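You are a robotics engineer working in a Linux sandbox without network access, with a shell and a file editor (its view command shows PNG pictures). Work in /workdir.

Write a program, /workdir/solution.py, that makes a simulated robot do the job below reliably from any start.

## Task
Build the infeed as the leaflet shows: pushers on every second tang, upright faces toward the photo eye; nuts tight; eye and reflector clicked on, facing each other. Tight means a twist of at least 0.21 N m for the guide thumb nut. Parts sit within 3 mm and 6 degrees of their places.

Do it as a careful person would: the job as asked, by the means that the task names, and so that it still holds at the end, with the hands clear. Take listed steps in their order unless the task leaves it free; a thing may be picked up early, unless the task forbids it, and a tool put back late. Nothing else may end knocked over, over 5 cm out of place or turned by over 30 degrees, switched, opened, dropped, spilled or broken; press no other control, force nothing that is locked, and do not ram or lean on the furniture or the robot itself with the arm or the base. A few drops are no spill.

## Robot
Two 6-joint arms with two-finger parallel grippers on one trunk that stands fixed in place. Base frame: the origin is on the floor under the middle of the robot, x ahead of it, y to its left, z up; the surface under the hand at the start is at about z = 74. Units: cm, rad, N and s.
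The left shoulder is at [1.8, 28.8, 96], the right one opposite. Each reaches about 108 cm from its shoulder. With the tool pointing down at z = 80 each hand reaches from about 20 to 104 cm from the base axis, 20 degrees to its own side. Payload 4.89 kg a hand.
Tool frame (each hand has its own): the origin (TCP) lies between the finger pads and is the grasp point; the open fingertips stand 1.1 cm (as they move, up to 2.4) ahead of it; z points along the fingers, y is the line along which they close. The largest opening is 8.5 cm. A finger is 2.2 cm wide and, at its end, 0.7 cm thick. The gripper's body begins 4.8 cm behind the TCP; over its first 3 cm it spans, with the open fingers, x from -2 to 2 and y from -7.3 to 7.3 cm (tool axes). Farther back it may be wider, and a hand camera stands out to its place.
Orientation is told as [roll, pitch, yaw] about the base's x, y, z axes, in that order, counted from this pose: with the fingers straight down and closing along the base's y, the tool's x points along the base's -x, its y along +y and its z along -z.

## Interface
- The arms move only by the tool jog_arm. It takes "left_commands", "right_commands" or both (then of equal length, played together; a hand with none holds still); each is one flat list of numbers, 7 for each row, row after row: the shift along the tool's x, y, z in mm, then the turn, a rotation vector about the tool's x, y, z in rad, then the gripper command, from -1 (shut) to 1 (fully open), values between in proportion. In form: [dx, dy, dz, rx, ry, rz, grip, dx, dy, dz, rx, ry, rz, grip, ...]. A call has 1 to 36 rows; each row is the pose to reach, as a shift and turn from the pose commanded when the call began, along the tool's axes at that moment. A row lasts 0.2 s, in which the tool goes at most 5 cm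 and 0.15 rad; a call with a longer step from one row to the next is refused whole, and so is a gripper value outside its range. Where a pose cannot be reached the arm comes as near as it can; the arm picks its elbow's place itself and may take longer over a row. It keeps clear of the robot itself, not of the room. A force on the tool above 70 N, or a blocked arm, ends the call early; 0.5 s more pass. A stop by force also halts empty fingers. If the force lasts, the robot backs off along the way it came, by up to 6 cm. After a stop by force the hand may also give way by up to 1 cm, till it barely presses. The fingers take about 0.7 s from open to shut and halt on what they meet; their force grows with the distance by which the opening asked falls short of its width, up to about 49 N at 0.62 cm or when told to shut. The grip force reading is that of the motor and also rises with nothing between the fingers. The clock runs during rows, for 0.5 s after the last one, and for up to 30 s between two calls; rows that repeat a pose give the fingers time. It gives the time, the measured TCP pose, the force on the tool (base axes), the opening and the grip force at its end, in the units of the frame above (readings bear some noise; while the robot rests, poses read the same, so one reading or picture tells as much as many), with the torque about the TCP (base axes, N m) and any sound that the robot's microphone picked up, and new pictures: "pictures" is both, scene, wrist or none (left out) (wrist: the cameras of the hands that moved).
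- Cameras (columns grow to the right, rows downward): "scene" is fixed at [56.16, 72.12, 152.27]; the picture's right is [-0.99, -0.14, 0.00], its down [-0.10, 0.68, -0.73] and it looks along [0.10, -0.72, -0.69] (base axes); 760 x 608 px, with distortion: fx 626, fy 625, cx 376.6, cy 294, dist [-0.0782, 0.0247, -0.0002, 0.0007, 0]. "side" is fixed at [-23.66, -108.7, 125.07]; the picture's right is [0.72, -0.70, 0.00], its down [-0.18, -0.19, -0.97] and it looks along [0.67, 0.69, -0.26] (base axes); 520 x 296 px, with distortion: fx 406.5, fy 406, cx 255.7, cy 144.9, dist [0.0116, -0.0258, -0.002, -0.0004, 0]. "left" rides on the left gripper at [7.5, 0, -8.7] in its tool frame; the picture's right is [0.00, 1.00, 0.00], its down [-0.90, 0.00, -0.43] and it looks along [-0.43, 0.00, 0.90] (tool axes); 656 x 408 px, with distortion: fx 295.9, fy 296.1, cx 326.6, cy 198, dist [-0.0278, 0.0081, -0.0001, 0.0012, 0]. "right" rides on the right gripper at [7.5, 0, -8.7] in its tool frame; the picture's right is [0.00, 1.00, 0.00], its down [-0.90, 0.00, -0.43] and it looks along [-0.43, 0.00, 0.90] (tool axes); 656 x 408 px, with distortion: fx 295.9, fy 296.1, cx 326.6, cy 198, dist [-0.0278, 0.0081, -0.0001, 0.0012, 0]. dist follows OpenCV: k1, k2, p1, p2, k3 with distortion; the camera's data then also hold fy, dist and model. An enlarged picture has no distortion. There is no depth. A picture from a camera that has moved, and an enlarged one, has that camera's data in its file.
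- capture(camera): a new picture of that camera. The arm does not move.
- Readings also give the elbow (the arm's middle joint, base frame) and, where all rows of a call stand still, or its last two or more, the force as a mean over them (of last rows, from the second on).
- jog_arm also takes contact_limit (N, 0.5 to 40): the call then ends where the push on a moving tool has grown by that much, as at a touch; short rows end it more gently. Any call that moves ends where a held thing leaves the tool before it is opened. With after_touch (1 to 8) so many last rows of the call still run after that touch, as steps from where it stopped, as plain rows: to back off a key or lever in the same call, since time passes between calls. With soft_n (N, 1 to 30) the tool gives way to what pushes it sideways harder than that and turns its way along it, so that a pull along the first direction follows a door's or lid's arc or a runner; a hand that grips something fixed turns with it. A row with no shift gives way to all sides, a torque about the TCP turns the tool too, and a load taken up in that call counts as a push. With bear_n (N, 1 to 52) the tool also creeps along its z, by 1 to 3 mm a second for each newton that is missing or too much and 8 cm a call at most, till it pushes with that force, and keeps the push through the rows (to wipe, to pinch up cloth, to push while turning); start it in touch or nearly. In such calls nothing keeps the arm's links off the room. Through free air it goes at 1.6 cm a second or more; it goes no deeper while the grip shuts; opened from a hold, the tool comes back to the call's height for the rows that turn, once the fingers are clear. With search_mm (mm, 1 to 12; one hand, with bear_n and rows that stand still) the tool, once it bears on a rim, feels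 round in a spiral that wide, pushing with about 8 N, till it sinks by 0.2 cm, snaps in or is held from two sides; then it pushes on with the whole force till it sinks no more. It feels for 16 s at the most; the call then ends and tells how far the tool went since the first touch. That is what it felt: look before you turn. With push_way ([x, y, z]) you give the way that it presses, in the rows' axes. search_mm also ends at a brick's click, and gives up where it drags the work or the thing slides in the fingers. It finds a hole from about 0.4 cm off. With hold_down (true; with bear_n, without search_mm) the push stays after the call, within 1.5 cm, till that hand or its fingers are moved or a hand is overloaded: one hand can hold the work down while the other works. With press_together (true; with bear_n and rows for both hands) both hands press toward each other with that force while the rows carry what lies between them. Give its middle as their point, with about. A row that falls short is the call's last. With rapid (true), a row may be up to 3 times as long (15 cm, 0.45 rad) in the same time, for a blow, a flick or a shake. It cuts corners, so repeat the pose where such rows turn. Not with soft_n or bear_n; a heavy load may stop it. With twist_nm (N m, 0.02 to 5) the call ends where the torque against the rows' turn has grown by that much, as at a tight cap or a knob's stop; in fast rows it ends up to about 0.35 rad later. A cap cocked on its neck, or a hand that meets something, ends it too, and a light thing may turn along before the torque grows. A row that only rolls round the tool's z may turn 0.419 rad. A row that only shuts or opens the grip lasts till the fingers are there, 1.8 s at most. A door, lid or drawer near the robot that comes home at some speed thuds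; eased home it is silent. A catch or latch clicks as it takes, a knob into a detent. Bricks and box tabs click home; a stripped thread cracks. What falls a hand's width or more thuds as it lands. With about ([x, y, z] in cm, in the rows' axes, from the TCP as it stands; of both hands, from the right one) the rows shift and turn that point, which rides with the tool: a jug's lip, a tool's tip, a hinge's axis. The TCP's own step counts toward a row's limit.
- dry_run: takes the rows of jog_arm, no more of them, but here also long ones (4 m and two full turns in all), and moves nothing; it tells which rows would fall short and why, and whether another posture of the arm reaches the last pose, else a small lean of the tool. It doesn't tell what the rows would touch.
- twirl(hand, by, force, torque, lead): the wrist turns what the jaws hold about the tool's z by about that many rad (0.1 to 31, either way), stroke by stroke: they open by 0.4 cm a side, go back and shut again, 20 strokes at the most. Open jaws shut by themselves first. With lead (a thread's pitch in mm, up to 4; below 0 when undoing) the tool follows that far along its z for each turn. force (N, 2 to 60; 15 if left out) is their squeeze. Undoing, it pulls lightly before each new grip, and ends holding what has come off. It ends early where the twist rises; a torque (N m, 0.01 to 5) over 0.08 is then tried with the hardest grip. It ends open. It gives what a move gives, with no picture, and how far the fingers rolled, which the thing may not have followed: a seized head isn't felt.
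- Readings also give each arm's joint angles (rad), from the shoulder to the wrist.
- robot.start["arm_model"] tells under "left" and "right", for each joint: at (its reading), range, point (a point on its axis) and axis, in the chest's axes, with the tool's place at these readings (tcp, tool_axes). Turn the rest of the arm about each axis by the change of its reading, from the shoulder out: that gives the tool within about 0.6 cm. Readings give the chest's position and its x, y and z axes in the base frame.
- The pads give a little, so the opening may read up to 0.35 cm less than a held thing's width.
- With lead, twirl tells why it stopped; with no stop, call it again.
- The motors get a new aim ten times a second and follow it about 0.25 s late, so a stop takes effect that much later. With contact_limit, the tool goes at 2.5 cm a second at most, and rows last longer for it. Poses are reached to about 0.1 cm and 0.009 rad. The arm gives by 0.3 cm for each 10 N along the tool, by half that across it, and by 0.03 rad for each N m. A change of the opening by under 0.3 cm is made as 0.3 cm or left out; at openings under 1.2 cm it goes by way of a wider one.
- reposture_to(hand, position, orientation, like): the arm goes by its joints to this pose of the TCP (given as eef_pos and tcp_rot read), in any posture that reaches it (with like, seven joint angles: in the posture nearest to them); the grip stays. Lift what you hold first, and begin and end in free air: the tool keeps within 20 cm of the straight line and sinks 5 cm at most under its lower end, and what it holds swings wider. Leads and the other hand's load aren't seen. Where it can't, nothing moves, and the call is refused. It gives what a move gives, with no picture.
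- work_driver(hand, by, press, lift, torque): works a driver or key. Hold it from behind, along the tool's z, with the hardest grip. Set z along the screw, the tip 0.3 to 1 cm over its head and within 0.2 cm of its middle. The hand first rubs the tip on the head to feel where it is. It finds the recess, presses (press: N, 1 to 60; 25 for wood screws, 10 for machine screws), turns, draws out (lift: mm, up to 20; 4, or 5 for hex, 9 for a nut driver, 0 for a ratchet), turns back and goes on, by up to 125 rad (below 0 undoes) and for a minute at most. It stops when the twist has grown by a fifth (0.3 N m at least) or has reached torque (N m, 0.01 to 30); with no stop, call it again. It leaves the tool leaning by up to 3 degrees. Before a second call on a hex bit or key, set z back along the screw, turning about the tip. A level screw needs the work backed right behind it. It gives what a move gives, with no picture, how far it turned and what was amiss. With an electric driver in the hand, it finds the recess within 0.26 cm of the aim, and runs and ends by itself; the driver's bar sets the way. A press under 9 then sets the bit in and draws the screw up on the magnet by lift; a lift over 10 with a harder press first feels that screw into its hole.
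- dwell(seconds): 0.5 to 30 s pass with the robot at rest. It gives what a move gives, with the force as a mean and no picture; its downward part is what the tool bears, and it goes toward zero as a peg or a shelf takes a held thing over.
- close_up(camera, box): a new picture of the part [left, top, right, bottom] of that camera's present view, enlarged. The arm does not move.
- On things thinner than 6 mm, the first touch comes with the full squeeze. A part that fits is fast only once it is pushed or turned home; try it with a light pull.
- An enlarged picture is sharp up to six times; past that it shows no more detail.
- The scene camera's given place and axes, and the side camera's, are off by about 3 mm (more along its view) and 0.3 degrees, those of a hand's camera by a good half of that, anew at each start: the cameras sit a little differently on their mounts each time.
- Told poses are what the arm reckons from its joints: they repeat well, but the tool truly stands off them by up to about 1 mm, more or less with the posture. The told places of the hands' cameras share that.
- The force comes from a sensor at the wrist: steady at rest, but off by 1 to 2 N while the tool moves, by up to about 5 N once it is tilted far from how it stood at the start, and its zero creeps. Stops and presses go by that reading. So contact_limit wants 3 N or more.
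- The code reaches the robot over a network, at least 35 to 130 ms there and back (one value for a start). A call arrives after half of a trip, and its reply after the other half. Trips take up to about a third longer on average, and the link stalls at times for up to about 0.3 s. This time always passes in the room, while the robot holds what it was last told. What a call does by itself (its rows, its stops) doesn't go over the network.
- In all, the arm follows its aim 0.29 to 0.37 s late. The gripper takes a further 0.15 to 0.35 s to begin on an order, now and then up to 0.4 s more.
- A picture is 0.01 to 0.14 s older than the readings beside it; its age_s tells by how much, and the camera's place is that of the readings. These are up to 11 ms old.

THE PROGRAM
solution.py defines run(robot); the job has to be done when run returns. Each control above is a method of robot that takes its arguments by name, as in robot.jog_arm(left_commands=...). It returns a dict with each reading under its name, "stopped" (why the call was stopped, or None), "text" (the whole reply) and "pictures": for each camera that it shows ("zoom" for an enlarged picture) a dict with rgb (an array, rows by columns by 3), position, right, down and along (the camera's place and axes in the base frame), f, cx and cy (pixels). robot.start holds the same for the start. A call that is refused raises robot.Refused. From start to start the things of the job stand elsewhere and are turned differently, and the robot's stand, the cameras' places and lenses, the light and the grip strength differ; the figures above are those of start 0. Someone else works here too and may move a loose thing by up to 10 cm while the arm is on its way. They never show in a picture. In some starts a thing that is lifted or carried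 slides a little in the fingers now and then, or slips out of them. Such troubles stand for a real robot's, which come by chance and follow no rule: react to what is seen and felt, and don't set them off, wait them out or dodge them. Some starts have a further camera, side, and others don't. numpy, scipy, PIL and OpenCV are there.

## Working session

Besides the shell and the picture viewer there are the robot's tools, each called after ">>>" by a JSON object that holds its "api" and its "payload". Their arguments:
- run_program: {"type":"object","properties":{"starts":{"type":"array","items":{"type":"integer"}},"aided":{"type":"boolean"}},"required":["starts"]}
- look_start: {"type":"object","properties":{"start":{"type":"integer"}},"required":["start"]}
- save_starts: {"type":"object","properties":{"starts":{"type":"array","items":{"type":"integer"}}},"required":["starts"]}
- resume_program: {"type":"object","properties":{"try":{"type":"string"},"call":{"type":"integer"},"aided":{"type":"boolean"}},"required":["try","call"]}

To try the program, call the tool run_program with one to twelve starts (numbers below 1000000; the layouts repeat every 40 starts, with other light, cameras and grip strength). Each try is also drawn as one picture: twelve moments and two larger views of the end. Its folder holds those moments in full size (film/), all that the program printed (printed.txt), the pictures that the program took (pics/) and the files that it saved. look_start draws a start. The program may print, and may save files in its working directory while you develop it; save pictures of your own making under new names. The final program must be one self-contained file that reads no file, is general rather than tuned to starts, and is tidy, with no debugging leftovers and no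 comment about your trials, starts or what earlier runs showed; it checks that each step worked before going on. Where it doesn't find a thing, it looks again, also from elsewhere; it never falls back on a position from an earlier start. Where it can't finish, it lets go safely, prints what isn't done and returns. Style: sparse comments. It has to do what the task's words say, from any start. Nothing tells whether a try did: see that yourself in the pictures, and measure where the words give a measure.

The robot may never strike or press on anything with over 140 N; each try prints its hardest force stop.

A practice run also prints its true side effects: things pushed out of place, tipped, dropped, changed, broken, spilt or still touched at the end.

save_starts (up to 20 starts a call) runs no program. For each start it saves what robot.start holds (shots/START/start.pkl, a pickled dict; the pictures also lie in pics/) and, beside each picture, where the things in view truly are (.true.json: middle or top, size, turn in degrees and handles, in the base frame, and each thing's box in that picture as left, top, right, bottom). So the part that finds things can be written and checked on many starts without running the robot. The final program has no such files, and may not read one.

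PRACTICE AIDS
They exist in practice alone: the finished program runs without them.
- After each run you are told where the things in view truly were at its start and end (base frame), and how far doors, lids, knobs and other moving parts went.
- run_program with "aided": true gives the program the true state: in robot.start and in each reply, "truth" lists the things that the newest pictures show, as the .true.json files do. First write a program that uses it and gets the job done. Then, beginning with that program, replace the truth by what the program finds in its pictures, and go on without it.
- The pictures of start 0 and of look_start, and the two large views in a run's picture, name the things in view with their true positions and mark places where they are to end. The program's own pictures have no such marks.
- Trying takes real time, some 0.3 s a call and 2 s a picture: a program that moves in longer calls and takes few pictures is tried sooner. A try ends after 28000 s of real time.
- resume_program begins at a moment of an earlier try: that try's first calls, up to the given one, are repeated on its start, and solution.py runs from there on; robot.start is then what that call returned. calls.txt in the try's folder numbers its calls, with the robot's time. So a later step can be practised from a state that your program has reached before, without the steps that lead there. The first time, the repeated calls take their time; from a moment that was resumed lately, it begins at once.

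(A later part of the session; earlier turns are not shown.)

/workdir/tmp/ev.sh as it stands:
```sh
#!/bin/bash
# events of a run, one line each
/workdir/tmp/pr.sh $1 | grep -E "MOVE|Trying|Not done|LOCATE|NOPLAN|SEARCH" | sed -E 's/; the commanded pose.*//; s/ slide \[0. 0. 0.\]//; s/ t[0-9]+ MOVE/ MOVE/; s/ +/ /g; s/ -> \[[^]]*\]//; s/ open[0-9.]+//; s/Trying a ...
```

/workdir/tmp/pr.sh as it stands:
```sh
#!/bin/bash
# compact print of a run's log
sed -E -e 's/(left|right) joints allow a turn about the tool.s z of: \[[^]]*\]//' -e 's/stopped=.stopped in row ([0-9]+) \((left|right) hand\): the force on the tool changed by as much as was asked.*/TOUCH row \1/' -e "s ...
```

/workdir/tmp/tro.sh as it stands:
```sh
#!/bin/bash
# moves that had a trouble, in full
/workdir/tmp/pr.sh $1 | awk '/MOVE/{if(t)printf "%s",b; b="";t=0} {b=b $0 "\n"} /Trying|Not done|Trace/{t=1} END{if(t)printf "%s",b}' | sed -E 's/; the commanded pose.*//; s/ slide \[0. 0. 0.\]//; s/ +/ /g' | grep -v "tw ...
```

```bash
cd /workdir && cat dev/i_task.py
```

```text
# ---------------------------------------------------------------- the job

LEAD_IN = {PUSHER: 1.63, STRIP: 2.6, GUIDE: 1.41, NUT: 1.04, EYE: 1.24, REFLECTOR: 1.24}
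SEATED = {PUSHER: 0.3, STRIP: 0.3, GUIDE: 0.3, NUT: 1.5, EYE: 0.8, REFLECTOR: 0.8}
THREAD_PITCH = 1.25
NUT_TORQUE = 0.35


class Job:
    def __init__(self, robot):
        readings = dict(robot.start)
        self.arms = [Arm(robot, hand, readings) for hand in HANDS]
        self.scene = Scene()
        self.busy = set(self.arms)
        self.lost_at = None
        self.searches = 0

    # ---- moving

    def travel(self, arm, goal, load=None):
        """Goes to a pose over the top of everything on the bench and clear of the leaflet."""
        for other in self.busy - {arm}:
            self.park(other)
        self.busy.add(arm)
        self.fly(arm, goal, load)

    def park(self, arm):
        self.busy.discard(arm)
        self.fly(arm, pose((52, arm.side * 55, 104), tool_turn(0)))

    def fly(self, arm, goal, load=None):
        bodies = [(gripper_shape(round(max(arm.gap, arm.opening), 1)), np.eye(4))] + ([load] if load else [])
        tall = self.scene.leaflet is not None and Room([(LEAFLET, self.scene.leaflet), (SURROUNDINGS, self.scene.conveyor)])

        level = max([SAFE] + [apply(part.T, part.kind.shape.corners)[:, 2].max() + 1.5 for part in self.scene.loose])

        def safe(T):
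            lowest = min(apply(T @ H, shape.corners)[:, 2].min() for shape, H in bodies) - 1.0 * bool(load)
            T = arm.within_reach(shifted(T, Z * max(level - lowest, 0)), 0.3)
            for _ in range(30 if tall else 0):
                if min(tall.clearance(shape, T @ H) for shape, H in bodies) > 0.9:
                    break
                T = shifted(T, -0.7 * X)
            return T

        start = safe(arm.aim)
        rise = [arm.within_reach(shifted(arm.aim, up * Z), 0.1) for up in np.arange(2.5, start[2, 3] - arm.aim[2, 3], 2.5)]
        stopped = arm.move(*rise, start, *map(safe, arm.line(start, safe(goal), 4.2)), step=4.8, hold=1)
        if stopped:
            raise Trouble(f"the {arm.hand} arm was stopped on its way: {stopped}")

    def retreat(self, arm):
        """Draws the open fingers back along their length."""
        arm.move(*(arm.within_reach(backed(arm.aim, by), 0.1) for by in (2.5, 5, 7.5)))

    # ---- looking

    def survey(self):
        scene, views = self.scene, {arm: [] for arm in self.arms}
        for spots in (((76, 58), (80, 32), (76, 8)), ((66, 44), (70, 18), (66, -6))):
            for arm in self.arms:
                for x, y in spots:
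                    self.travel(arm, pose((x, arm.side * y, 104), tool_turn(-arm.side * np.pi / 2)))
                    views[arm].append(arm.view())
            if scene.find_conveyor(sum(views.values(), [])):
                break
        else:
            raise Trouble("the conveyor was not found")
        scene.find_leaflet(sum(views.values(), []))
        places = [self.calibrate(arm, views[arm]) for arm in self.arms[::-1]]
        scene.conveyor = pose(np.mean(places, 0)[:3, 3], rot(Z * np.mean([heading(T[:, 0]) for T in places])))
        scene.find_leaflet(sum(views.values(), []))
        scene.observe(sum(views.values(), []))

    def calibrate(self, arm, views):
        conveyor = self.scene.conveyor
        for height in (15, 13, 17):
            looks = []
            for way in (arm.side, -arm.side):
                self.travel(arm, pose(apply(conveyor, (1.7 - 3 * way, 0, height)), tool_turn(-way * np.pi / 2)))
                ends = (apply(conveyor, rectangle(x, 0, 1, 5, 5)) for x in (-9, 12))
                looks.append([arm.view()] + [arm.view(end, 0) for end in ends])
            arm.correction, T, score = calibrate(looks, CONVEYOR, conveyor)
            if score > 0.6:
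                views += [look[0] for look in looks]
                for view in views:
                    view.T = view.told @ arm.correction
                return T
        raise Trouble(f"the {arm.hand} camera could not be set against the conveyor")

    def nearest_arm(self, spot):
        arm = min(self.arms, key=lambda arm: np.linalg.norm(arm.kin.base - spot) - 8 * (arm in self.busy))
        arm.opening = OPEN
        return arm

    def search(self, kind):
        """Looks over the bench until all parts of a sort are known, first where one was lost."""
        scene, tried = self.scene, []
        spots = [apply(scene.conveyor, (x, y, 0)) for x in (-8, 10, 28, 48, -28, -48) for y in (-15, 9)]
        if self.lost_at is not None:
            spots.sort(key=lambda spot: np.linalg.norm(spot - self.lost_at))
            spots = [self.lost_at + by * X for by in (0, 8, -8)] + spots
        for count, spot in enumerate(spots, self.searches):
            arm = self.nearest_arm(spot)
            self.travel(arm, pose((*spot[:2], TABLE + 19), tool_turn((-1) ** count * np.pi / 2)))
            view = arm.view()
            scene.review([view])
            scene.find_nuts([view])
            for lost in filter(scene.lacks, KIT):
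                for pixels in Evidence(scene, view, lost).patches(*((12, 300) if lost.long else (0.8, 35)))[:2]:
                    place = view.ground([pixels.mean(0)], TABLE + 3)[0]
                    if scene.lacks(lost) and all(was is not lost or np.linalg.norm(place - at) > 3 for was, at in tried):
                        tried.append((lost, place))
                        ray = None if lost.long else view.ground([pixels.mean(0)] * 2, TABLE + np.c_[[0, 8]])
                        scene.locate([view] + self.look_round(place, ray), lost, pixels)
            if not scene.lacks(kind):
                break
        self.searches += 1

    def find_again(self, part):
        self.scene.loose.remove(part)
        self.lost_at = part.middle
        self.search(part.kind)

    def look_round(self, place, points):
        """Pictures of a place from three sides."""
        arm, views = self.nearest_arm(place), []
        for yaw in sorted((-1.75, 0, 1.75), reverse=bool(yaw_and_lean(arm.aim)[0] > 0)):
            turn = tool_turn(yaw)
            self.travel(arm, pose((*(place + 3 * turn[:, 0])[:2], SAFE + (9 if points is None else 3)), turn))
            views.append(arm.view(points, 4))
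        return views

    def close_view(self, arm, kind, T):
        return arm.view(None if kind.long else apply(T, kind.shape.corners), 1.2)

    def inspect(self, arm, part):
        """Measures a loose part from above, and what lies round it. False if it lies otherwise than was thought."""
        scene, kind = self.scene, part.kind
        scene.loose.remove(part)
        views = [arm.view()]
        if not kind.long:
            views.append(self.close_view(arm, kind, part.T))
        found = first = scene.settle(views, part, 0.8 if kind.long else 0.5, scene.bodies())
        if kind in (EYE, REFLECTOR) or found.score < 0.95 and not kind.long:
            found = scene.reconsider(views, found if found.score else part, scene.bodies())
        if found.score < 0.8:
            raise Trouble(f"the {kind.name} is no longer where it was")
        scene.built.append(found)
        scene.observe(views[:1])
        scene.built.remove(found)
        part.T, part.score = found.T, found.score
        scene.loose.append(part)
        return np.linalg.norm(rotvec(inv(first.T) @ found.T)) < 0.3

    def sight_in_hand(self, arm, kind, H):
        """The pose of the held part in the tool's frame; it may have slid along the pads."""
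        views, others = [self.close_view(arm, kind, arm.tool @ H)], self.scene.bodies()
        frame, swing = arm.tool @ pose((0, 0, finger_reach(arm.gap) - 0.8)), 0.015 * kind.long
        T, score, _ = fit(views, kind.shape, arm.tool @ H, (0.2, 0.12, 0, 0, 0, swing), others, frame)
        if score < 0.7 or kind.long:
            slid, slid_score, _ = fit(views, kind.shape, arm.tool @ H, (0.4, 0.12, 0.4, 0, 0.12, swing), others, frame)
            if slid_score > score + 0.08:
                T, score = slid, slid_score
        if score < (0.5 if kind is NUT else 0.58):
            raise Trouble(f"the {kind.name} has slid between the fingers")
        return inv(arm.tool) @ T

    def seen_conveyor(self, view, others):
        """The shift that brings the known scene onto a picture; it makes up for the arm's own small errors."""
        scene = self.scene
        others = others + [part.body for part in scene.built + scene.loose]
        seen, score, _ = fit([view], CONVEYOR, scene.conveyor, (0.2, 0.2, 0.1, 0, 0, 0), others)
        return seen @ inv(scene.conveyor) if score > 0.5 else np.eye(4)

    def check_place(self, arm, kind, place):
        """How far above its place the part is seen."""
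        view = arm.view()
        place = self.seen_conveyor(view, [(kind.shape, place)]) @ place
        views, frame = [view] if kind.long else [self.close_view(arm, kind, place)], place @ pose(kind.shape.middle)
        seated, raised = (fit(views, kind.shape, place, (0.1, 0.1, up, 0, pitch * kind.long, 0.01 * kind.long),
                              self.scene.bodies(), frame) for up, pitch in ((0.3, 0), (1.2, 0.06)))
        T, score, _ = raised if raised[1] > seated[1] + 0.06 * (kind is not NUT) else seated
        if score < 0.55:
            raise Trouble(f"the {kind.name} is not seen on its place")
        return apply(T - place, kind.shape.middle)[2]

    # ---- handling

    def take(self, move):
        """Looks at the part from close by and grips it. Gives the move as it then stands."""
        arm, part, scene = move.arm, move.part, self.scene
        kind, tool = part.kind, move.pick.tools[move.index]
        arm.opening = OPEN
        self.travel(arm, backed(tool, np.clip((SAFE - tool[2, 3] + 1.5) / -tool[2, 2], 7, 12)))
        move = self.inspect(arm, part) and Planner(scene, self.arms, part).renewed(move)
        if not move:
            return None
        scene.loose.remove(part)
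        tool = move.pick.tools[move.index]
        arm.move(arm.within_reach(backed(tool, 7), 0.1), opening=move.opening, hold=3)
        if arm.move(arm.within_reach(backed(tool, 3.5), 0.1), tool, step=1.0, hold=1, contact_limit=8):
            raise Trouble(f"the fingers met something on the way to the {kind.name}")
        freedom = (0.6, 0.6, 0, 0, 0, 0) if kind.turned else (0.25, 0.25, 0, 0, 0, 0.25 / kind.shape.radius)
        seen, score, _ = fit([self.close_view(arm, kind, part.T)], kind.shape, part.T, freedom, scene.bodies())
        if score < 0.5:
            raise Trouble(f"the {kind.name} is not between the fingers")
        arm.grip(0)
        if not max(move.width - 0.45, 0.04) < arm.gap < move.width + 0.3 + move.pick.slack:
            raise Trouble(f"the {kind.name} is not held as it should be")
        error = (inv(arm.tool) @ seen @ inv(part.T) @ tool)[:3, 3]
        move.H = pose(error * [1, 0, 1]) @ inv(move.grasp)
        return move

    def bring(self, move):
        """Lifts the part and holds it over its place."""
        arm, kind = move.arm, move.part.kind
        clear = [shifted(arm.aim, move.slide * t + up * Z) for t, up in ((0, 0.3), (1, 0.3), (1, 3))]
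        if arm.move(*clear, step=1.0, contact_limit=15):
            raise Trouble(f"the {kind.name} did not come up freely")
        self.fly(arm, move.place.held @ move.grasp, (kind.shape, move.H))

    def set_down(self, move, held, T, release):
        """Lowers the held part till it bears on the bench."""
        arm, part = move.arm, move.part
        tool = held @ inv(move.H)
        stages = [arm.within_reach(shifted(tool, up * Z), 0.1) for up in (6, 3, 1.2) if tool[2, 3] + up < arm.aim[2, 3]]
        if not arm.move(*stages, step=1.0, contact_limit=6):
            arm.move(shifted(tool, -0.6 * Z), step=0.2, contact_limit=4)
        if not arm.holds:
            raise Trouble(f"the {part.kind.name} has slipped out")
        part.T = T
        self.scene.loose.append(part)
        self.let_go(arm, release)

    def let_go(self, arm, opening):
        arm.grip(opening)
        self.retreat(arm)

    def line_up(self, move, H, height):
        """Holds the part so high over its place, by what the camera sees of both. Gives the tool's pose at the place."""
        arm, kind = move.arm, move.part.kind
        tool = move.place.held @ inv(H)
        for _ in range(3):
            if arm.move(arm.within_reach(shifted(tool, height * Z), 0.1), step=1.0, hold=1, contact_limit=8):
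                raise Trouble(f"the {kind.name} met something over its place")
            H = self.sight_in_hand(arm, kind, move.H)
            before, tool = tool, self.seen_conveyor(arm.view(), [(kind.shape, arm.tool @ H)]) @ move.place.held @ inv(H)
            if np.abs(apply(tool @ H, kind.shape.corners) - apply(before @ H, kind.shape.corners)).max() < 0.35:
                break
        arm.move(arm.within_reach(shifted(tool, (height - 0.3) * Z), 0.1), step=0.5, hold=1, contact_limit=8)
        return tool

    def insert(self, move):
        """Lowers the part onto its tang, studs or peg. Gives the tool's pose for the part's place."""
        arm, kind = move.arm, move.part.kind
        mouth = move.place.T[2, 3] + LEAD_IN[kind] - move.place.held[2, 3]
        for _ in range(3):
            tool = self.line_up(move, self.sight_in_hand(arm, kind, move.H), mouth + 0.7)
            arm.move(shifted(tool, -0.15 * Z * (kind is not STRIP)), step=0.2, contact_limit=8)
            if arm.tool[2, 3] - tool[2, 3] > SEATED[kind]:
                arm.move(hold=10, bear_n=10, search_mm=4, push_way=list(map(float, -arm.tool[2, :3])))
            if arm.tool[2, 3] - tool[2, 3] < SEATED[kind]:
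                return tool
            arm.move(arm.within_reach(shifted(arm.aim, (mouth + 1.5) * Z), 0.1), step=1.0, hold=1)
        raise Trouble(f"the {kind.name} does not go onto its place")

    def twirl_tight(self, arm, seat):
        """Twirls a nut down its stud, keeping the fingers level with its head. Tells whether it came tight."""
        for height in (0.55, 0.25, 0.1, 0.1, 0.1, 0.1):
            stopped = arm.call("twirl", hand=arm.hand, by=31, force=20, torque=NUT_TORQUE, lead=THREAD_PITCH)["stopped"] or ""
            arm.opening = arm.gap
            slipped_at = re.search(r"at about ([\d.]+) N m", stopped)
            if "torque asked" in stopped or slipped_at and float(slipped_at[1]) > 0.8 * NUT_TORQUE:
                return True
            arm.move(pose(seat[:3, 3] + height * Z, arm.aim[:3, :3]), step=0.5, contact_limit=8)
        return False

    def screw_down(self, move, seat):
        arm = move.arm
        for _ in range(3):
            tight = self.twirl_tight(arm, seat)
            self.let_go(arm, move.release)
            self.fly(arm, backed(seat, 7.5))
            height = self.check_place(arm, NUT, move.place.T)
            if tight and height < 0.35:
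                return
            arm.move(shifted(seat, max(height - 0.2, 0) * Z), step=1.0, contact_limit=8)
        self.retreat(arm)
        raise Stuck("a thumb nut does not come tight on the guide")

    def click_on(self, arm, kind):
        for force in (48, 52, 52):
            arm.move(hold=15, bear_n=force, push_way=list(map(float, -arm.tool[2, :3])))
            if arm.snapped:
                return
        raise Trouble(f"the {kind.name} did not click on")

    def build_in(self, move):
        arm, part, kind = move.arm, move.part, move.part.kind
        arm.snapped = False
        seat = self.insert(move)
        if kind is NUT:
            self.screw_down(move, seat)
        else:
            if kind in (EYE, REFLECTOR):
                self.click_on(arm, kind)
            self.let_go(arm, move.release)
            if self.check_place(arm, kind, move.place.T) > 0.55:
                raise Trouble(f"the {kind.name} stands too high")
        part.T = move.place.T
        self.scene.built.append(part)

    def recover(self, move):
        """Puts the part back where it lay if it is still held, and frees the hand."""
        arm, held = move.arm, shifted(move.pick.held, move.slide)
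        arm.move(hold=3)
        if arm.holds and move.H is not None:
            with contextlib.suppress(Trouble):
                if np.linalg.norm((arm.tool @ move.H - held)[:3, 3]) > 3.5:
                    self.fly(arm, held @ move.grasp, (move.part.kind.shape, move.H))
                self.set_down(move, held, shifted(move.pick.T, move.slide), move.opening)
            if arm.holds:
                arm.move(shifted(arm.aim, (TABLE + 1 - arm.aim[2, 3]) * Z), step=0.5, contact_limit=5)
        self.lost_at = arm.tool[:3, 3]
        if not arm.opening or arm.tool[2, 3] < SAFE:
            self.let_go(arm, max(arm.opening, min(arm.gap + 0.6, OPEN)))

    def carry_out(self, move):
        try:
            taken = self.take(move)
            if taken:
                move = taken
                self.bring(move)
                if move.place.final:
                    self.build_in(move)
                else:
                    self.set_down(move, move.place.held, move.place.T, move.release)
                    if move.part.kind.rest(move.part.T)[0] @ move.part.T[2, :3] > -0.99:
                        self.find_again(move.part)
        except Trouble as trouble:
            print("Trying again:", trouble)
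            self.scene.failed_grasps.append(move.pick.tools[move.index])
            self.recover(move)
            self.search(move.part.kind)

    # ---- the order of work

    def open_places(self, kind):
        return [T for T in places_for(kind, self.scene.conveyor)
                if all(part.kind is not kind or np.linalg.norm((part.T - T)[:3, 3]) > 1 for part in self.scene.built)]

    def count_in(self, kind):
        """Counts as built what is seen to sit on its place already."""
        marks = kind.shape.corners * (Z if kind.turned else 1)
        for part, T in itertools.product(list(self.scene.loose), self.open_places(kind)):
            if part.kind is kind and any(np.abs(apply(part.T - T @ twin, marks)).max() < 0.3 for twin in kind.twins):
                self.scene.loose.remove(part)
                self.scene.built.append(Part(kind, T, part.score))

    def shut_in(self, part):
        """Whether the finished infeed would leave no way to take this part."""
        scene = self.scene
        if np.linalg.norm(apply(inv(scene.conveyor), part.middle)[:2] / [24, 13]) > 1:
            return False
        finished = [(kind.shape, T) for kind in KIT for T in places_for(kind, scene.conveyor)]
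        planner = Planner(scene, self.arms, part, bodies=finished + [(CONVEYOR, scene.conveyor)])
        return not planner.cheapest(planner.pick, [planner.pick])

    def next_move(self, kind):
        """The best move for a part of this sort, or for one that has to go out of the way first."""
        scene = self.scene
        planners = [Planner(scene, self.arms, part, self.open_places(part.kind)) for part in scene.loose if part.kind is kind]

        def aside(parts):
            moves = (Planner(scene, self.arms, part, self.open_places(part.kind)).aside() for part in parts)
            return next(filter(None, moves), None)

        def distance(part):
            return min([7] + [Room([part.body]).clearance(*planner.part.body, 7) for planner in planners])

        def cheapest(moves, limit=np.inf):
            moves = [move for move in moves if move and move.cost < limit]
            return min(moves, key=lambda move: move.cost + 0.4 * (move.arm not in self.busy), default=None)

        return (aside(part for part in scene.loose if part.kind is not PUSHER and self.shut_in(part))
                or cheapest(planner.best() for planner in planners if planner.part.middle[2] > TABLE + DECK - 1)
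                or cheapest(map(Planner.direct, planners), STAGING_COST)
                or cheapest(map(Planner.best, planners))
                or aside(part for part in sorted(scene.loose, key=distance) if part.kind is not kind and distance(part) < 7))

    def fit_all(self, kind):
        scene, idle = self.scene, 0
        for _ in range(5 * KIT[kind] + 12):
            self.count_in(kind)
            if not self.open_places(kind) or idle > 3:
                break
            move = self.next_move(kind)
            idle = 0 if move else idle + 1
            known = [part for part in scene.loose if part.kind is kind]
            try:
                if move:
                    self.carry_out(move)
                elif known:
                    self.find_again(known[idle % len(known)])
                else:
                    self.search(kind)
            except Trouble as trouble:
                print("Trying again:", trouble)
        if self.open_places(kind):
            raise Stuck(f"a {kind.name} " + ("was not found" if scene.lacks(kind) else "could not be brought to its place"))

    def build(self):
        self.survey()
        for kind in filter(self.scene.lacks, KIT):
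            self.search(kind)
        for kind in KIT:
            self.fit_all(kind)


def run(robot):
    job = Job(robot)
    try:
        job.build()
    except (Trouble, Stuck) as reason:
        left = {kind: count - sum(part.kind is kind for part in job.scene.built) for kind, count in KIT.items()}
        print(f"Not done: {reason}. Still to fit:", ", ".join(f"{count} x {kind.name}" for kind, count in left.items() if count))
    for arm in list(job.busy):
        with contextlib.suppress(Trouble):
            job.park(arm)
```

```bash
cd /workdir && tmp/ev.sh 017_start59 | tail -50; tmp/tro.sh 017_start59 | head -70
```

```text
  ! the side guide met something over its place
 #278 SEARCH side guide from view 97
#280 MOVE side guide right [103.08 -17.91 75.03] s1.06 staging w0.4 lean 13,13 cost 6.0
#292 MOVE side guide right [66.03 -27.38 75.03] s1.11 final w0.4 lean 0,0 cost 0.0
  ! the side guide met something over its place
 #308 SEARCH side guide from view 103
#311 MOVE side guide right [66.08 -27.65 75.03] s0.95 final w0.4 lean 0,0 cost 0.3
  ! the side guide met something over its place
 #327 SEARCH side guide from view 107
#329 MOVE side guide right [65.89 -27.76 75.03] s1.16 final w0.4 lean 0,0 cost 1.3
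  ! the side guide met something over its place
 #345 SEARCH side guide from view 111
#348 MOVE side guide right [66.09 -27.88 75.03] s0.96 final w0.4 lean 4,4 cost 1.3
  ! the side guide met something over its place
 #366 SEARCH side guide from view 115
#368 MOVE side guide right [66.12 -27.82 75.03] s1.18 final w0.4 lean 0,0 cost 1.0
#385 MOVE side guide right [74.06 -9.91 75.05] s0.84 staging w0.4 lean 39,13 cost 18.4
  ! the side guide is no longer where it was
 #388 SEARCH side guide from view 123
 #396 LOCATE side guide v[123, 124, 125, 126] 3s [74.14 -9.85 75.03] down [-0. -0. -1.] s1.04
#396 MOVE side guide right [74.14 -9.85 75.03] s1.04 final w0.4 lean 18,18 cost 4.3
  ! the side guide met something over its place
 #412 SEARCH side guide from view 130
 #420 LOCATE thumb nut v[130, 131, 132, 133] 4s
#420 MOVE side guide right [74.1 -9.89 75.03] s1.02 staging w0.4 lean 0,0 cost 4.4
#432 MOVE side guide left [72.02 -15.38 75.03] s1.12 final w0.4 lean 0,0 cost 0.0
  ! the side guide met something over its place
 #451 SEARCH side guide from view 139
#454 MOVE side guide left [71.99 -15.46 75.03] s1.04 final w0.4 lean 0,0 cost 0.3
  ! the side guide met something over its place
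 #473 SEARCH side guide from view 143
#476 MOVE side guide left [71.97 -15.56 75.03] s1.14 final w0.4 lean 4,4 cost 0.8
  ! the side guide met something over its place
 #495 SEARCH side guide from view 147
#498 MOVE side guide left [72.16 -15.71 75.03] s1.04 final w0.4 lean 0,0 cost 1.3
  ! the side guide met something over its place
 #517 SEARCH side guide from view 151
#520 MOVE side guide left [72.28 -15.82 75.03] s1.15 final w0.4 lean 0,0 cost 2.3
  ! the side guide met something over its place
 #537 SEARCH side guide from view 155
#540 MOVE side guide left [72.45 -15.97 75.03] s1.06 final w0.4 lean 4,4 cost 1.8
  ! the side guide met something over its place
 #557 SEARCH side guide from view 159
#560 MOVE side guide left [72.4 -16.07 75.03] s1.15 final w0.4 lean 0,0 cost 2.3
  ! the side guide met something over its place
 #577 SEARCH side guide from view 163
#580 MOVE side guide left [72.55 -16.2 75.03] s1.06 final w0.4 lean 0,0 cost 2.3
  ! the side guide met something over its place
 #597 SEARCH side guide from view 167
Not done: a side guide could not be brought to its place. Still to fit: 1 x side guide, 4 x thumb nut, 1 x photo eye, 1 x reflector
#164 t281 MOVE side guide right [103.48 -17.82 75.03] s0.95 -> [82.5 11.63 79.59] final w0.4 open2.0 lean 24,24 cost 4.0
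 fit inspect side guide v[70] d[-0.16 0.01 0. ] r[ 0. 0. -0.1] s0.87 n302
 fit take side guide v[71] d[-0. 0. 0.] r[0. 0. 0.] s0.77 n187
 #171 grip 0.0 -> gap 0.39 40.6 F [0.3 0. 0.1]
 fit sight_in_hand side guide v[72] d[-0.03 -0.04 -0. ] r[-0. 0. 0.3] s0.73 n115
 fit sight_in_hand side guide v[72] d[-0.04 0. -0.11] r[-0. 0.5 0.2] s0.78 n114
 fit sight_in_hand side guide v[73] d[ 0.07 -0.03 -0. ] r[-0. -0. 0.9] s0.69 n116
 fit sight_in_hand side guide v[73] d[-0.01 -0. -0.09] r[ 0. -3.6 0.4] s0.85 n115
 fit seen_conveyor conveyor v[74] d[ 0. -0.05 -0.01] r[0. 0. 0.] s0.86 n173
 fit sight_in_hand side guide v[75] d[ 0.11 -0. -0. ] r[ 0. -0. 0.6] s0.46 n116
 fit sight_in_hand side guide v[75] d[ 0.02 -0. -0.13] r[ 0. -8.2 0.6] s0.85 n111
 fit seen_conveyor conveyor v[76] d[ 0.02 -0.06 0.02] r[0. 0. 0.] s0.86 n187
 fit sight_in_hand side guide v[77] d[ 0.04 -0.01 0. ] r[-0. -0. 0.5] s0.44 n117
 fit sight_in_hand side guide v[77] d[ 0.03 -0.05 0.14] r[ 0. -10.4 0.8] s0.81 n113
 fit seen_conveyor conveyor v[78] d[ 0.04 -0.05 0.01] r[0. 0. 0.] s0.83 n201
 #185 jog_arm {'contact_limit': 8} tcp [81.05 10.99 85.04] F [ 0.9 -1.2 1.4] gap 0.39 TOUCH row 4
 #186 jog_arm {'bear_n': 10, 'search_mm': 4, } tcp [81.19 11. 84.53] F [ 0.5 -0.8 0.2] gap 0.39 stopped='stopped in row 10 (right hand): it sank and bears again, or is held from two sides
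 fit sight_in_hand side guide v[79] d[0.13 0.03 0. ] r[ 0. -0. -0.4] s0.37 n116
 fit sight_in_hand side guide v[79] d[-0.03 -0.11 0.44] r[ 0. -13.6 1. ] s0.75 n114
 fit sight_in_hand side guide v[80] d[-0.16 0.03 -0. ] r[ 0. 0. -0.5] s0.39 n116
 fit sight_in_hand side guide v[80] d[ 0.52 -0. -0.31] r[ 0. -6.6 0. ] s0.55 n103
Trying again: the side guide has slid between the fingers
 #190 RECOVER tcp [80.82 11.03 85.49] conveyor [79. 11.63 78.4 ]
 #194 jog_arm {'contact_limit': 4} tcp [102.26 -16.61 77.09] F [0.1 0. 2.9] gap 0.39 TOUCH row 9
 #195 grip 2.0 -> gap 2.01 0.0 F [0.4 0.2 0.8]
 #197 grip 2.6 -> gap 2.61 0.1 F [ 0.3 0.5 -0.7]
 #198 SEARCH side guide from view 81
#200 t386 MOVE side guide right [103.38 -17.69 75.03] s1.05 -> [82.5 11.63 79.59] final w0.4 open2.0 lean 24,24 cost 4.5
 fit inspect side guide v[82] d[-0.07 -0.05 0. ] r[ 0. 0. -0.1] s0.87 n291
 fit take side guide v[83] d[-0. -0.02 0. ] r[0. 0. 0.1] s0.74 n173
 #206 grip 0.0 -> gap 0.39 40.6 F [ 0.1 -0.2 0. ]
 fit sight_in_hand side guide v[84] d[-0.13 0. 0. ] r[ 0. -0. -0.2] s0.68 n102
 fit sight_in_hand side guide v[84] d[-0.02 -0. -0.04] r[-0. 0.4 0. ] s0.72 n101
 #210 jog_arm {'contact_limit': 8} tcp [81.03 11.6 85.83] F [-0.2 0.2 -1. ] gap 0.39 TOUCH row 5
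Trying again: the side guide met something over its place
 #210 RECOVER tcp [81.03 11.6 85.83] conveyor [79. 11.63 78.4 ]
 #214 jog_arm {'contact_limit': 4} tcp [103.16 -16.41 77.27] F [0.7 0.9 0.7] gap 0.39 TOUCH row 9
 #215 grip 2.0 -> gap 2.01 0.0 F [-0.1 0.5 0. ]
 #217 grip 2.6 -> gap 2.61 0.1 F [ 0.4 0.4 -0.5]
 #218 SEARCH side guide from view 85
#220 t443 MOVE side guide right [103.46 -17.68 75.03] s1.14 -> [82.5 11.63 79.59] final w0.4 open2.0 lean 24,24 cost 5.4
 fit inspect side guide v[86] d[-0.16 -0.05 0. ] r[ 0. 0. -0.1] s0.85 n302
 fit take side guide v[87] d[ 0.04 -0. 0. ] r[0. 0. 0.] s0.76 n197
 #226 grip 0.0 -> gap 0.39 40.0 F [-0.4 0.6 1.1]
 fit sight_in_hand side guide v[88] d[-0.09 0. -0. ] r[ 0. -0. -0.2] s0.70 n118
 fit sight_in_hand side guide v[88] d[-0.04 0.01 -0.04] r[ 0. 0.5 -0. ] s0.74 n118
 #230 jog_arm {'contact_limit': 8} tcp [81.06 10.55 86.05] F [-0.9 0.6 -0.9] gap 0.39 TOUCH row 5
Trying again: the side guide met something over its place
 #230 RECOVER tcp [81.06 10.55 86.05] conveyor [79. 11.63 78.4 ]
 #234 jog_arm {'contact_limit': 4} tcp [101.94 -16.69 77.59] F [-0.3 0.9 1.2] gap 0.39 TOUCH row 9
 #235 grip 2.0 -> gap 2.01 0.1 F [0. 0.9 0.6]
 #237 grip 2.6 -> gap 2.61 0.0 F [ 0.5 0.7 -0.5]
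 #238 SEARCH side guide from view 89
#240 t503 MOVE side guide right [103.31 -17.75 75.03] s1.04 -> [82.5 11.63 79.59] final w0.4 open2.0 lean 24,24 cost 5.5
 fit inspect side guide v[90] d[ 0.01 -0.07 0. ] r[ 0. 0. -0.1] s0.84 n293
 fit take side guide v[91] d[0.08 0.04 0. ] r[0. 0. 0.1] s0.75 n172
 #246 grip 0.0 -> gap 0.39 40.7 F [0.5 1.2 0.7]
 fit sight_in_hand side guide v[92] d[ 0.11 -0.03 0. ] r[-0. 0. -0.2] s0.72 n100
 fit sight_in_hand side guide v[92] d[ 0.11 -0. -0.1 ] r[-0. 0.5 0. ] s0.76 n101
 #250 jog_arm {'contact_limit': 8} tcp [81.03 11.74 85.81] F [-0.4 0.7 -0.6] gap 0.39 TOUCH row 5
Trying again: the side guide met something over its place
 #250 RECOVER tcp [81.03 11.74 85.81] conveyor [79. 11.63 78.4 ]
 #254 jog_arm {'contact_limit': 4} tcp [103. -16.55 77.28] F [-0.1 1.3 2. ] gap 0.39 TOUCH row 9
 #255 grip 2.0 -> gap 2.01 0.1 F [0.4 1. 0.3]
 #257 grip 2.6 -> gap 2.61 0.0 F [ 0. 0.9 -0.6]
 #258 SEARCH side guide from view 93
#260 t564 MOVE side guide right [103.3 -17.85 75.03] s1.16 -> [82.5 11.63 79.59] final w0.4 open2.0 lean 24,24 cost 5.9
 fit inspect side guide v[94] d[-0.13 -0.03 0. ] r[ 0. 0. -0.1] s0.86 n300
 fit take side guide v[95] d[ 0.06 -0.01 0. ] r[0. 0. 0.1] s0.76 n190
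 #266 grip 0.0 -> gap 0.39 39.9 F [ 0.3 1.4 -0.3]
```

View /workdir/runs/017_start59/film.png

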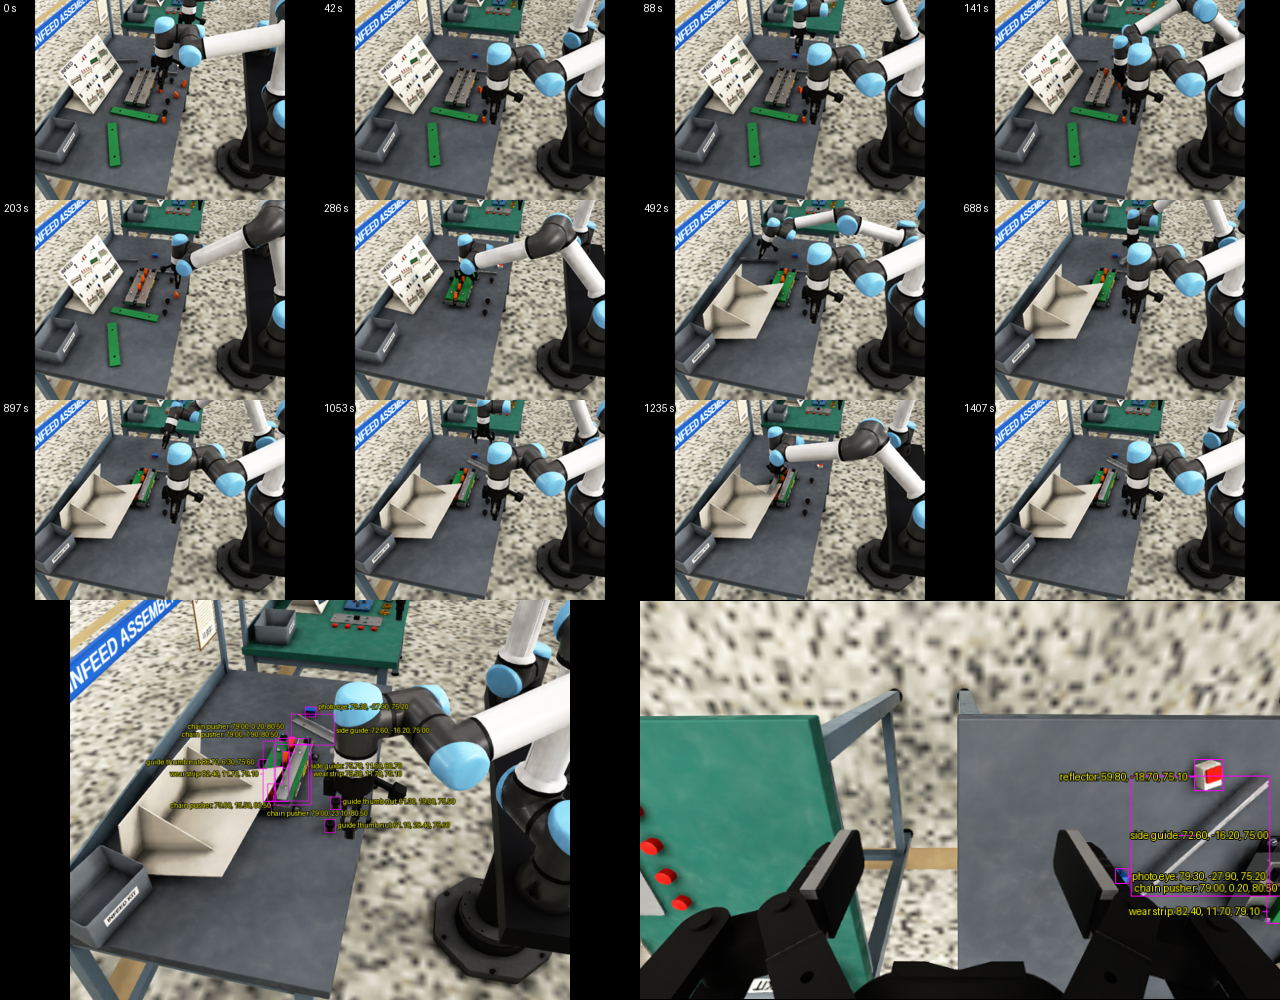

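```bash
cd /workdir && cat dev/z_debug.py tmp/logv.py tmp/mv.py tmp/ed.py
```

```text
# ================= dev-only hooks
import pickle, time, os, sys
cv2.setNumThreads(1)
np.set_printoptions(precision=2, suppress=True, linewidth=200)
_out = open('log.txt', 'w'); _print = print; _pk = open('log.pkl', 'wb')
def print(*a):
    _print(*a, file=_out, flush=True)
    if str(a[0]).startswith(('Trying', 'Not done', 'real')): _print(*[str(b)[:130].replace('stopped in row', 'row').split('; the comm')[0] for b in a])
LOG = {"views": 0, "n": 0}
def dump(*a): pickle.dump(a, _pk); _pk.flush()
def _name(s): return next((k.name for k in KIT if k.shape is s), 'conveyor' if s is CONVEYOR else 'leaflet')
_view = Arm.view
def view(self, *a, **k):
    v = _view(self, *a, **k); LOG['n'] += 1; v.id = LOG['views']; LOG['views'] += 1; v.gap = round(min(self.gap, OPEN), 1); v.hand = self.hand
    d = dict(v.__dict__); d['rgb'] = cv2.imencode('.png', d['rgb'].astype(np.uint8))[1]; d['blockers'] = [(v.gap, T) for _, T in v.blockers]
    dump('view', d); return v
Arm.view = view
_call = Arm.call
def call(self, control, aim=None, **k):
    r = _call(self, control, aim, **k); LOG['n'] += 1
    extra = [l for l in r['text'].split('\n') if not l.startswith(('left_', 'right_', 'time_s', 'chest')) and l.strip() and 'joints allow' not in l]
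    opts = {a: b for a, b in k.items() if not a.endswith('commands')}
    if r['stopped'] or control != 'jog_arm' or 'bear_n' in k or extra:
        print(f"   #{LOG['n']} {control} {opts} tcp {self.tool[:3, 3]} F {np.array(self.read('force'))} gap {self.gap} stopped={r['stopped']!r} {' | '.join(extra)[:420]}")
    return r
Arm.call = call
_grip = Arm.grip
def grip(self, o):
    _grip(self, o); print(f"   #{LOG['n']} grip {o:.1f} -> gap {self.gap} {self.read('finger_force')} F {np.array(self.read('force'))}")
Arm.grip = grip
_fit = fit
def fit(views, shape, T, freedom, others=(), frame=None):
    r = _fit(views, shape, T, freedom, others, frame)
    who = sys._getframe(1).f_code.co_name
    if who in ('settle', '<genexpr>'): who = sys._getframe(2).f_code.co_name
    if who not in ('observe', 'review', 'locate', 'reconsider', '<listcomp>', 'calibrate') and not who.startswith('find_'):
        F = pose(apply(T, shape.middle)) if frame is None else frame
        D = inv(F) @ r[0] @ inv(T) @ F
        print(f"     fit {who} {_name(shape)} v{[v.id for v in views]} d{D[:3, 3]} r{np.degrees(rotvec(D)).round(1)} s{r[1]:.2f} n{r[2]}")
        dump('fit', (who, _name(shape), [v.id for v in views], T, r[0], r[1], frame, [(_name(s), U) for s, U in others]))
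    return r
def _scene(s):
    P = lambda ps: [(p.kind.name, p.T, p.score) for p in ps]
    return dict(conveyor=s.conveyor, leaflet=s.leaflet, bench=s.bench, loose=P(s.loose), built=P(s.built))
def _state(job):
    return dict(_scene(job.scene), corr=[a.correction for a in job.arms], mount=[a.mount for a in job.arms], aim=[a.aim for a in job.arms], opening=[a.opening for a in job.arms], busy=[a in job.busy for a in job.arms])
_locate = Scene.locate
def locate(self, views, kind, pixels):
    before = list(self.loose); st = _scene(self); t = time.process_time()
    _locate(self, views, kind, pixels)
    new = [p for p in self.loose if p not in before]
    dump('locate', ([v.id for v in views], kind.name, pixels, st, [p.T for p in new]))
    print(f"   #{LOG['n']} LOCATE {kind.name} v{[v.id for v in views]} {time.process_time() - t:.0f}s", *[f"{p.middle} down {-p.T[2, :3]} s{p.score:.2f}" for p in new])
Scene.locate = locate
_search = Job.search
def search(self, kind):
    dump('state', LOG['n'], _state(self)); print(f"   #{LOG['n']} SEARCH {kind.name} from view {LOG['views']}"); _search(self, kind)
Job.search = search
_next = Job.next_move
def next_move(self, kind):
    dump('state', LOG['n'], _state(self)); t = time.process_time(); m = _next(self, kind)
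    if not m: print(f"#{LOG['n']} NOPLAN {kind.name} {time.process_time() - t:.0f}s", *[f"{p.middle} down {-p.T[2, :3]}" for p in self.scene.loose if p.kind is kind])
    return m
Job.next_move = next_move
_carry = Job.carry_out
def carry_out(self, m):
    lean = lambda T: int(round(np.degrees(np.arccos(min(-T[2, 2], 1)))))
    print(f"#{LOG['n']} t{time.time() - LOG['t0']:.0f} MOVE {m.part.kind.name} {m.arm.hand} {m.part.middle} s{m.part.score:.2f} -> {m.place.T[:3, 3]} {'final' if m.place.final else 'staging'} w{m.width} open{m.opening:.1f} lean {lean(m.pick.tools[m.index])},{lean(m.place.tools[m.index])} slide {m.slide} cost {m.cost:.1f}")
    return _carry(self, m)
Job.carry_out = carry_out
_run = run
def run(robot):
    LOG['t0'] = time.time()
    try:
        _run(robot)
    finally:
        import resource
        print('real time', round(time.time() - LOG['t0']), 'cpu', round(time.process_time()), 'MB', resource.getrusage(0).ru_maxrss // 1024)
_recover = Job.recover
def recover(self, move):
    print(f"   #{LOG['n']} RECOVER tcp {move.arm.tool[:3, 3]} conveyor {self.scene.conveyor[:3, 3]}")
    return _recover(self, move)
Job.recover = recover
exec(open('/workdir/tmp/lib.py').read())
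SH={k.name:k.shape for k in KIT}; SH['conveyor']=CONVEYOR; SH['leaflet']=LEAFLET; KN={k.name:k for k in KIT}
class Views:
    def __init__(s): s.d=[]; s.corr={}
    def __len__(s): return len(s.d)
    def __getitem__(s,i):
        d=dict(s.d[i]); d['rgb']=cv2.imdecode(d['rgb'],1); return unpack(d,s.corr.get(d['hand']))
def load(run):
    f=open(f'/workdir/runs/{run}/log.pkl','rb'); vs=Views(); L={'fits':[],'states':{},'locates':[]}
    while True:
        try: r=pickle.load(f)
        except Exception: break
        if isinstance(r,dict): vs.d=r['views']; L.update(r)
        elif r[0]=='view': vs.d.append(r[1])
        elif r[0]=='fit': L['fits'].append(r[1])
        elif r[0]=='locate': L['locates'].append(r[1])
        else: L['states'][r[1]]=r[2]
    if L['states']: vs.corr=dict(zip(HANDS,next(iter(L['states'].values()))['corr']))
    return vs,L
def scene_of(st):
    s=Scene(); s.conveyor,s.leaflet,s.bench=st['conveyor'],st['leaflet'],st['bench']
    s.loose=[Part(KN[n],T,c) for n,T,c in st['loose']]; s.built=[Part(KN[n],T,c) for n,T,c in st['built']]; return s
class Fake:
    Refused=KeyError
    def __init__(s,run): s.start=pickle.load(open(f"/workdir/shots/{int(run.split('start')[1])%40}/start.pkl",'rb'))
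def job_of(run,st):
    j=Job(Fake(run)); j.scene=scene_of(st); return j
if __name__=='__main__':
    vs,L=load(sys.argv[1]); ims=[]
    cols=int(sys.argv[2]); scale=float(sys.argv[3])
    for a in sys.argv[4:]:
        raw=a.endswith('r'); i=int(a.rstrip('r'))
        fs={}
        for f in L['fits']:
            if i in f[2] and (f[1] not in fs or f[5]>fs[f[1]][5]+0.04): fs[f[1]]=f
        bodies=[(SH[n],f[4]) for n,f in fs.items()]+[(SH[l[1]],T) for l in L['locates'] if i in l[0] for T in l[4]]
        im=draw(vs[i],[] if raw else bodies)
        cv2.putText(im,str(i),(3,18),0,0.6,(0,255,255),2); ims.append(im)
    tile(ims,cols,'/workdir/tmp/a.png',scale=scale)
# usage: mv.py cols scale run:id[r] ...
import sys; A=sys.argv[1:]; __name__='m'
exec(open('/workdir/tmp/logv.py').read())
ims=[]; cache={}
for a in A[2:]:
    run,a=a.split(':'); run=run if 'start' in run else run.replace('_','_start')
    if run not in cache: cache={run:load(run)}
    vs,L=cache[run]; raw=a.endswith('r'); i=int(a.rstrip('r')); fs={}
    for f in L['fits']:
        if i in f[2] and (f[1] not in fs or f[5]>fs[f[1]][5]+0.04): fs[f[1]]=f
    bodies=[(SH[n],f[4]) for n,f in fs.items()]+[(SH[l[1]],T) for l in L['locates'] if i in l[0] for T in l[4]]
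    im=draw(vs[i],[] if raw else bodies); cv2.putText(im,f'{run[-2:]}:{i}',(3,18),0,0.6,(0,255,255),2); ims.append(im)
tile(ims,int(A[0]),'/workdir/tmp/a.png',scale=float(A[1]))
def sub(f,a,b,n=1):
    f='/workdir/dev/'+f; s=open(f).read(); assert s.count(a)>=1,(f,a); open(f,'w').write(s.replace(a,b) if n==0 else s.replace(a,b,n))
def between(f,a,b,new):
    f='/workdir/dev/'+f; s=open(f).read(); i=s.index(a); j=s.index(b,i) if b else len(s); open(f,'w').write(s[:i]+new+s[j:])
A,B,C,D,E_,F,G,H,I,ZD='a_geom.py b_shape.py c_parts.py d_kin.py e_fit.py f_scene.py g_robot.py h_plan.py i_task.py z_debug.py'.split()
```

```bash
cd /workdir && python tmp/logv.py 017_start59 4 0.6 70 71 72 73 74 75 76 77 78 79 80 81r 82r 83r 84r 85r; sed -n '/^#164/,/^#220/p' runs/017_start59/log.txt | cut -c1-330 | grep -v "  fit"; grep -n "" runs/017_start59/calls.txt | sed -n '160,215p' | cut -c1-150
```

```text
#164 t281 MOVE side guide right [103.48 -17.82  75.03] s0.95 -> [82.5  11.63 79.59] final w0.4 open2.0 lean 24,24 slide [0. 0. 0.] cost 4.0
   #171 grip 0.0 -> gap 0.39 40.6 F [0.3 0.  0.1]
   #185 jog_arm {'contact_limit': 8} tcp [81.05 10.99 85.04] F [ 0.9 -1.2  1.4] gap 0.39 stopped="stopped in row 4 (right hand): the force on the tool changed by as much as was asked; the commanded pose now lies on the row's line, as far along as the tool got" stopped in row 4 (right hand): the force on the tool changed by as mu
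   #186 jog_arm {'bear_n': 10, 'search_mm': 4, 'push_way': [0.2367311697628689, 0.0058294161739754075, 0.9715577034689059]} tcp [81.19 11.   84.53] F [ 0.5 -0.8  0.2] gap 0.39 stopped='stopped in row 10 (right hand): it sank and bears again, or is held from two sides; the commanded pose is now the measured one' the right tool we
Trying again: the side guide has slid between the fingers
   #190 RECOVER tcp [80.82 11.03 85.49] conveyor [79.   11.63 78.4 ]
   #194 jog_arm {'contact_limit': 4} tcp [102.26 -16.61  77.09] F [0.1 0.  2.9] gap 0.39 stopped="stopped in row 9 (right hand): the force on the tool changed by as much as was asked; the commanded pose now lies on the row's line, as far along as the tool got" stopped in row 9 (right hand): the force on the tool changed by as mu
   #195 grip 2.0 -> gap 2.01 0.0 F [0.4 0.2 0.8]
   #197 grip 2.6 -> gap 2.61 0.1 F [ 0.3  0.5 -0.7]
   #198 SEARCH side guide from view 81
#200 t386 MOVE side guide right [103.38 -17.69  75.03] s1.05 -> [82.5  11.63 79.59] final w0.4 open2.0 lean 24,24 slide [0. 0. 0.] cost 4.5
   #206 grip 0.0 -> gap 0.39 40.6 F [ 0.1 -0.2  0. ]
   #210 jog_arm {'contact_limit': 8} tcp [81.03 11.6  85.83] F [-0.2  0.2 -1. ] gap 0.39 stopped="stopped in row 5 (right hand): the force on the tool changed by as much as was asked; the commanded pose now lies on the row's line, as far along as the tool got" stopped in row 5 (right hand): the force on the tool changed by as mu
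Trying again: the side guide met something over its place
   #210 RECOVER tcp [81.03 11.6  85.83] conveyor [79.   11.63 78.4 ]
   #214 jog_arm {'contact_limit': 4} tcp [103.16 -16.41  77.27] F [0.7 0.9 0.7] gap 0.39 stopped="stopped in row 9 (right hand): the force on the tool changed by as much as was asked; the commanded pose now lies on the row's line, as far along as the tool got" stopped in row 9 (right hand): the force on the tool changed by as mu
   #215 grip 2.0 -> gap 2.01 0.0 F [-0.1  0.5  0. ]
   #217 grip 2.6 -> gap 2.61 0.1 F [ 0.4  0.4 -0.5]
   #218 SEARCH side guide from view 85
#220 t443 MOVE side guide right [103.46 -17.68  75.03] s1.14 -> [82.5  11.63 79.59] final w0.4 open2.0 lean 24,24 slide [0. 0. 0.] cost 5.4
160:160 281.7 s jog_arm
161:161 284.2 s jog_arm
162:162 285.9 s jog_arm
163:163 287.2 s jog_arm
164:164 287.3 s capture
165:165 308.8 s jog_arm
166:166 313.4 s jog_arm
167:167 313.5 s capture
168:168 315.2 s jog_arm
169:169 318.9 s jog_arm
170:170 319.0 s capture
171:171 320.5 s jog_arm
172:172 322.6 s jog_arm
173:173 327.5 s jog_arm
174:174 327.6 s capture
175:175 330.5 s jog_arm
176:176 330.6 s capture
177:177 331.1 s capture
178:178 332.2 s jog_arm
179:179 332.3 s capture
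180:180 332.8 s capture
181:181 333.9 s jog_arm
182:182 334.0 s capture
183:183 334.5 s capture
184:184 335.9 s jog_arm
185:185 337.3 s jog_arm
186:186 352.3 s jog_arm
187:187 353.8 s jog_arm
188:188 353.9 s capture
189:189 356.0 s jog_arm
190:190 356.1 s capture
191:191 357.8 s jog_arm
192:192 362.6 s jog_arm
193:193 367.5 s jog_arm
194:194 370.0 s jog_arm
195:195 371.4 s jog_arm
196:196 372.7 s jog_arm
197:197 374.2 s jog_arm
198:198 375.5 s jog_arm
199:199 380.4 s jog_arm
200:200 380.5 s capture
201:201 402.5 s jog_arm
202:202 402.6 s capture
203:203 404.8 s jog_arm
204:204 408.5 s jog_arm
205:205 408.6 s capture
206:206 410.3 s jog_arm
207:207 412.5 s jog_arm
208:208 417.4 s jog_arm
209:209 417.5 s capture
210:210 420.2 s jog_arm
211:211 421.5 s jog_arm
212:212 426.0 s jog_arm
213:213 430.8 s jog_arm
214:214 433.3 s jog_arm
215:215 434.7 s jog_arm
```

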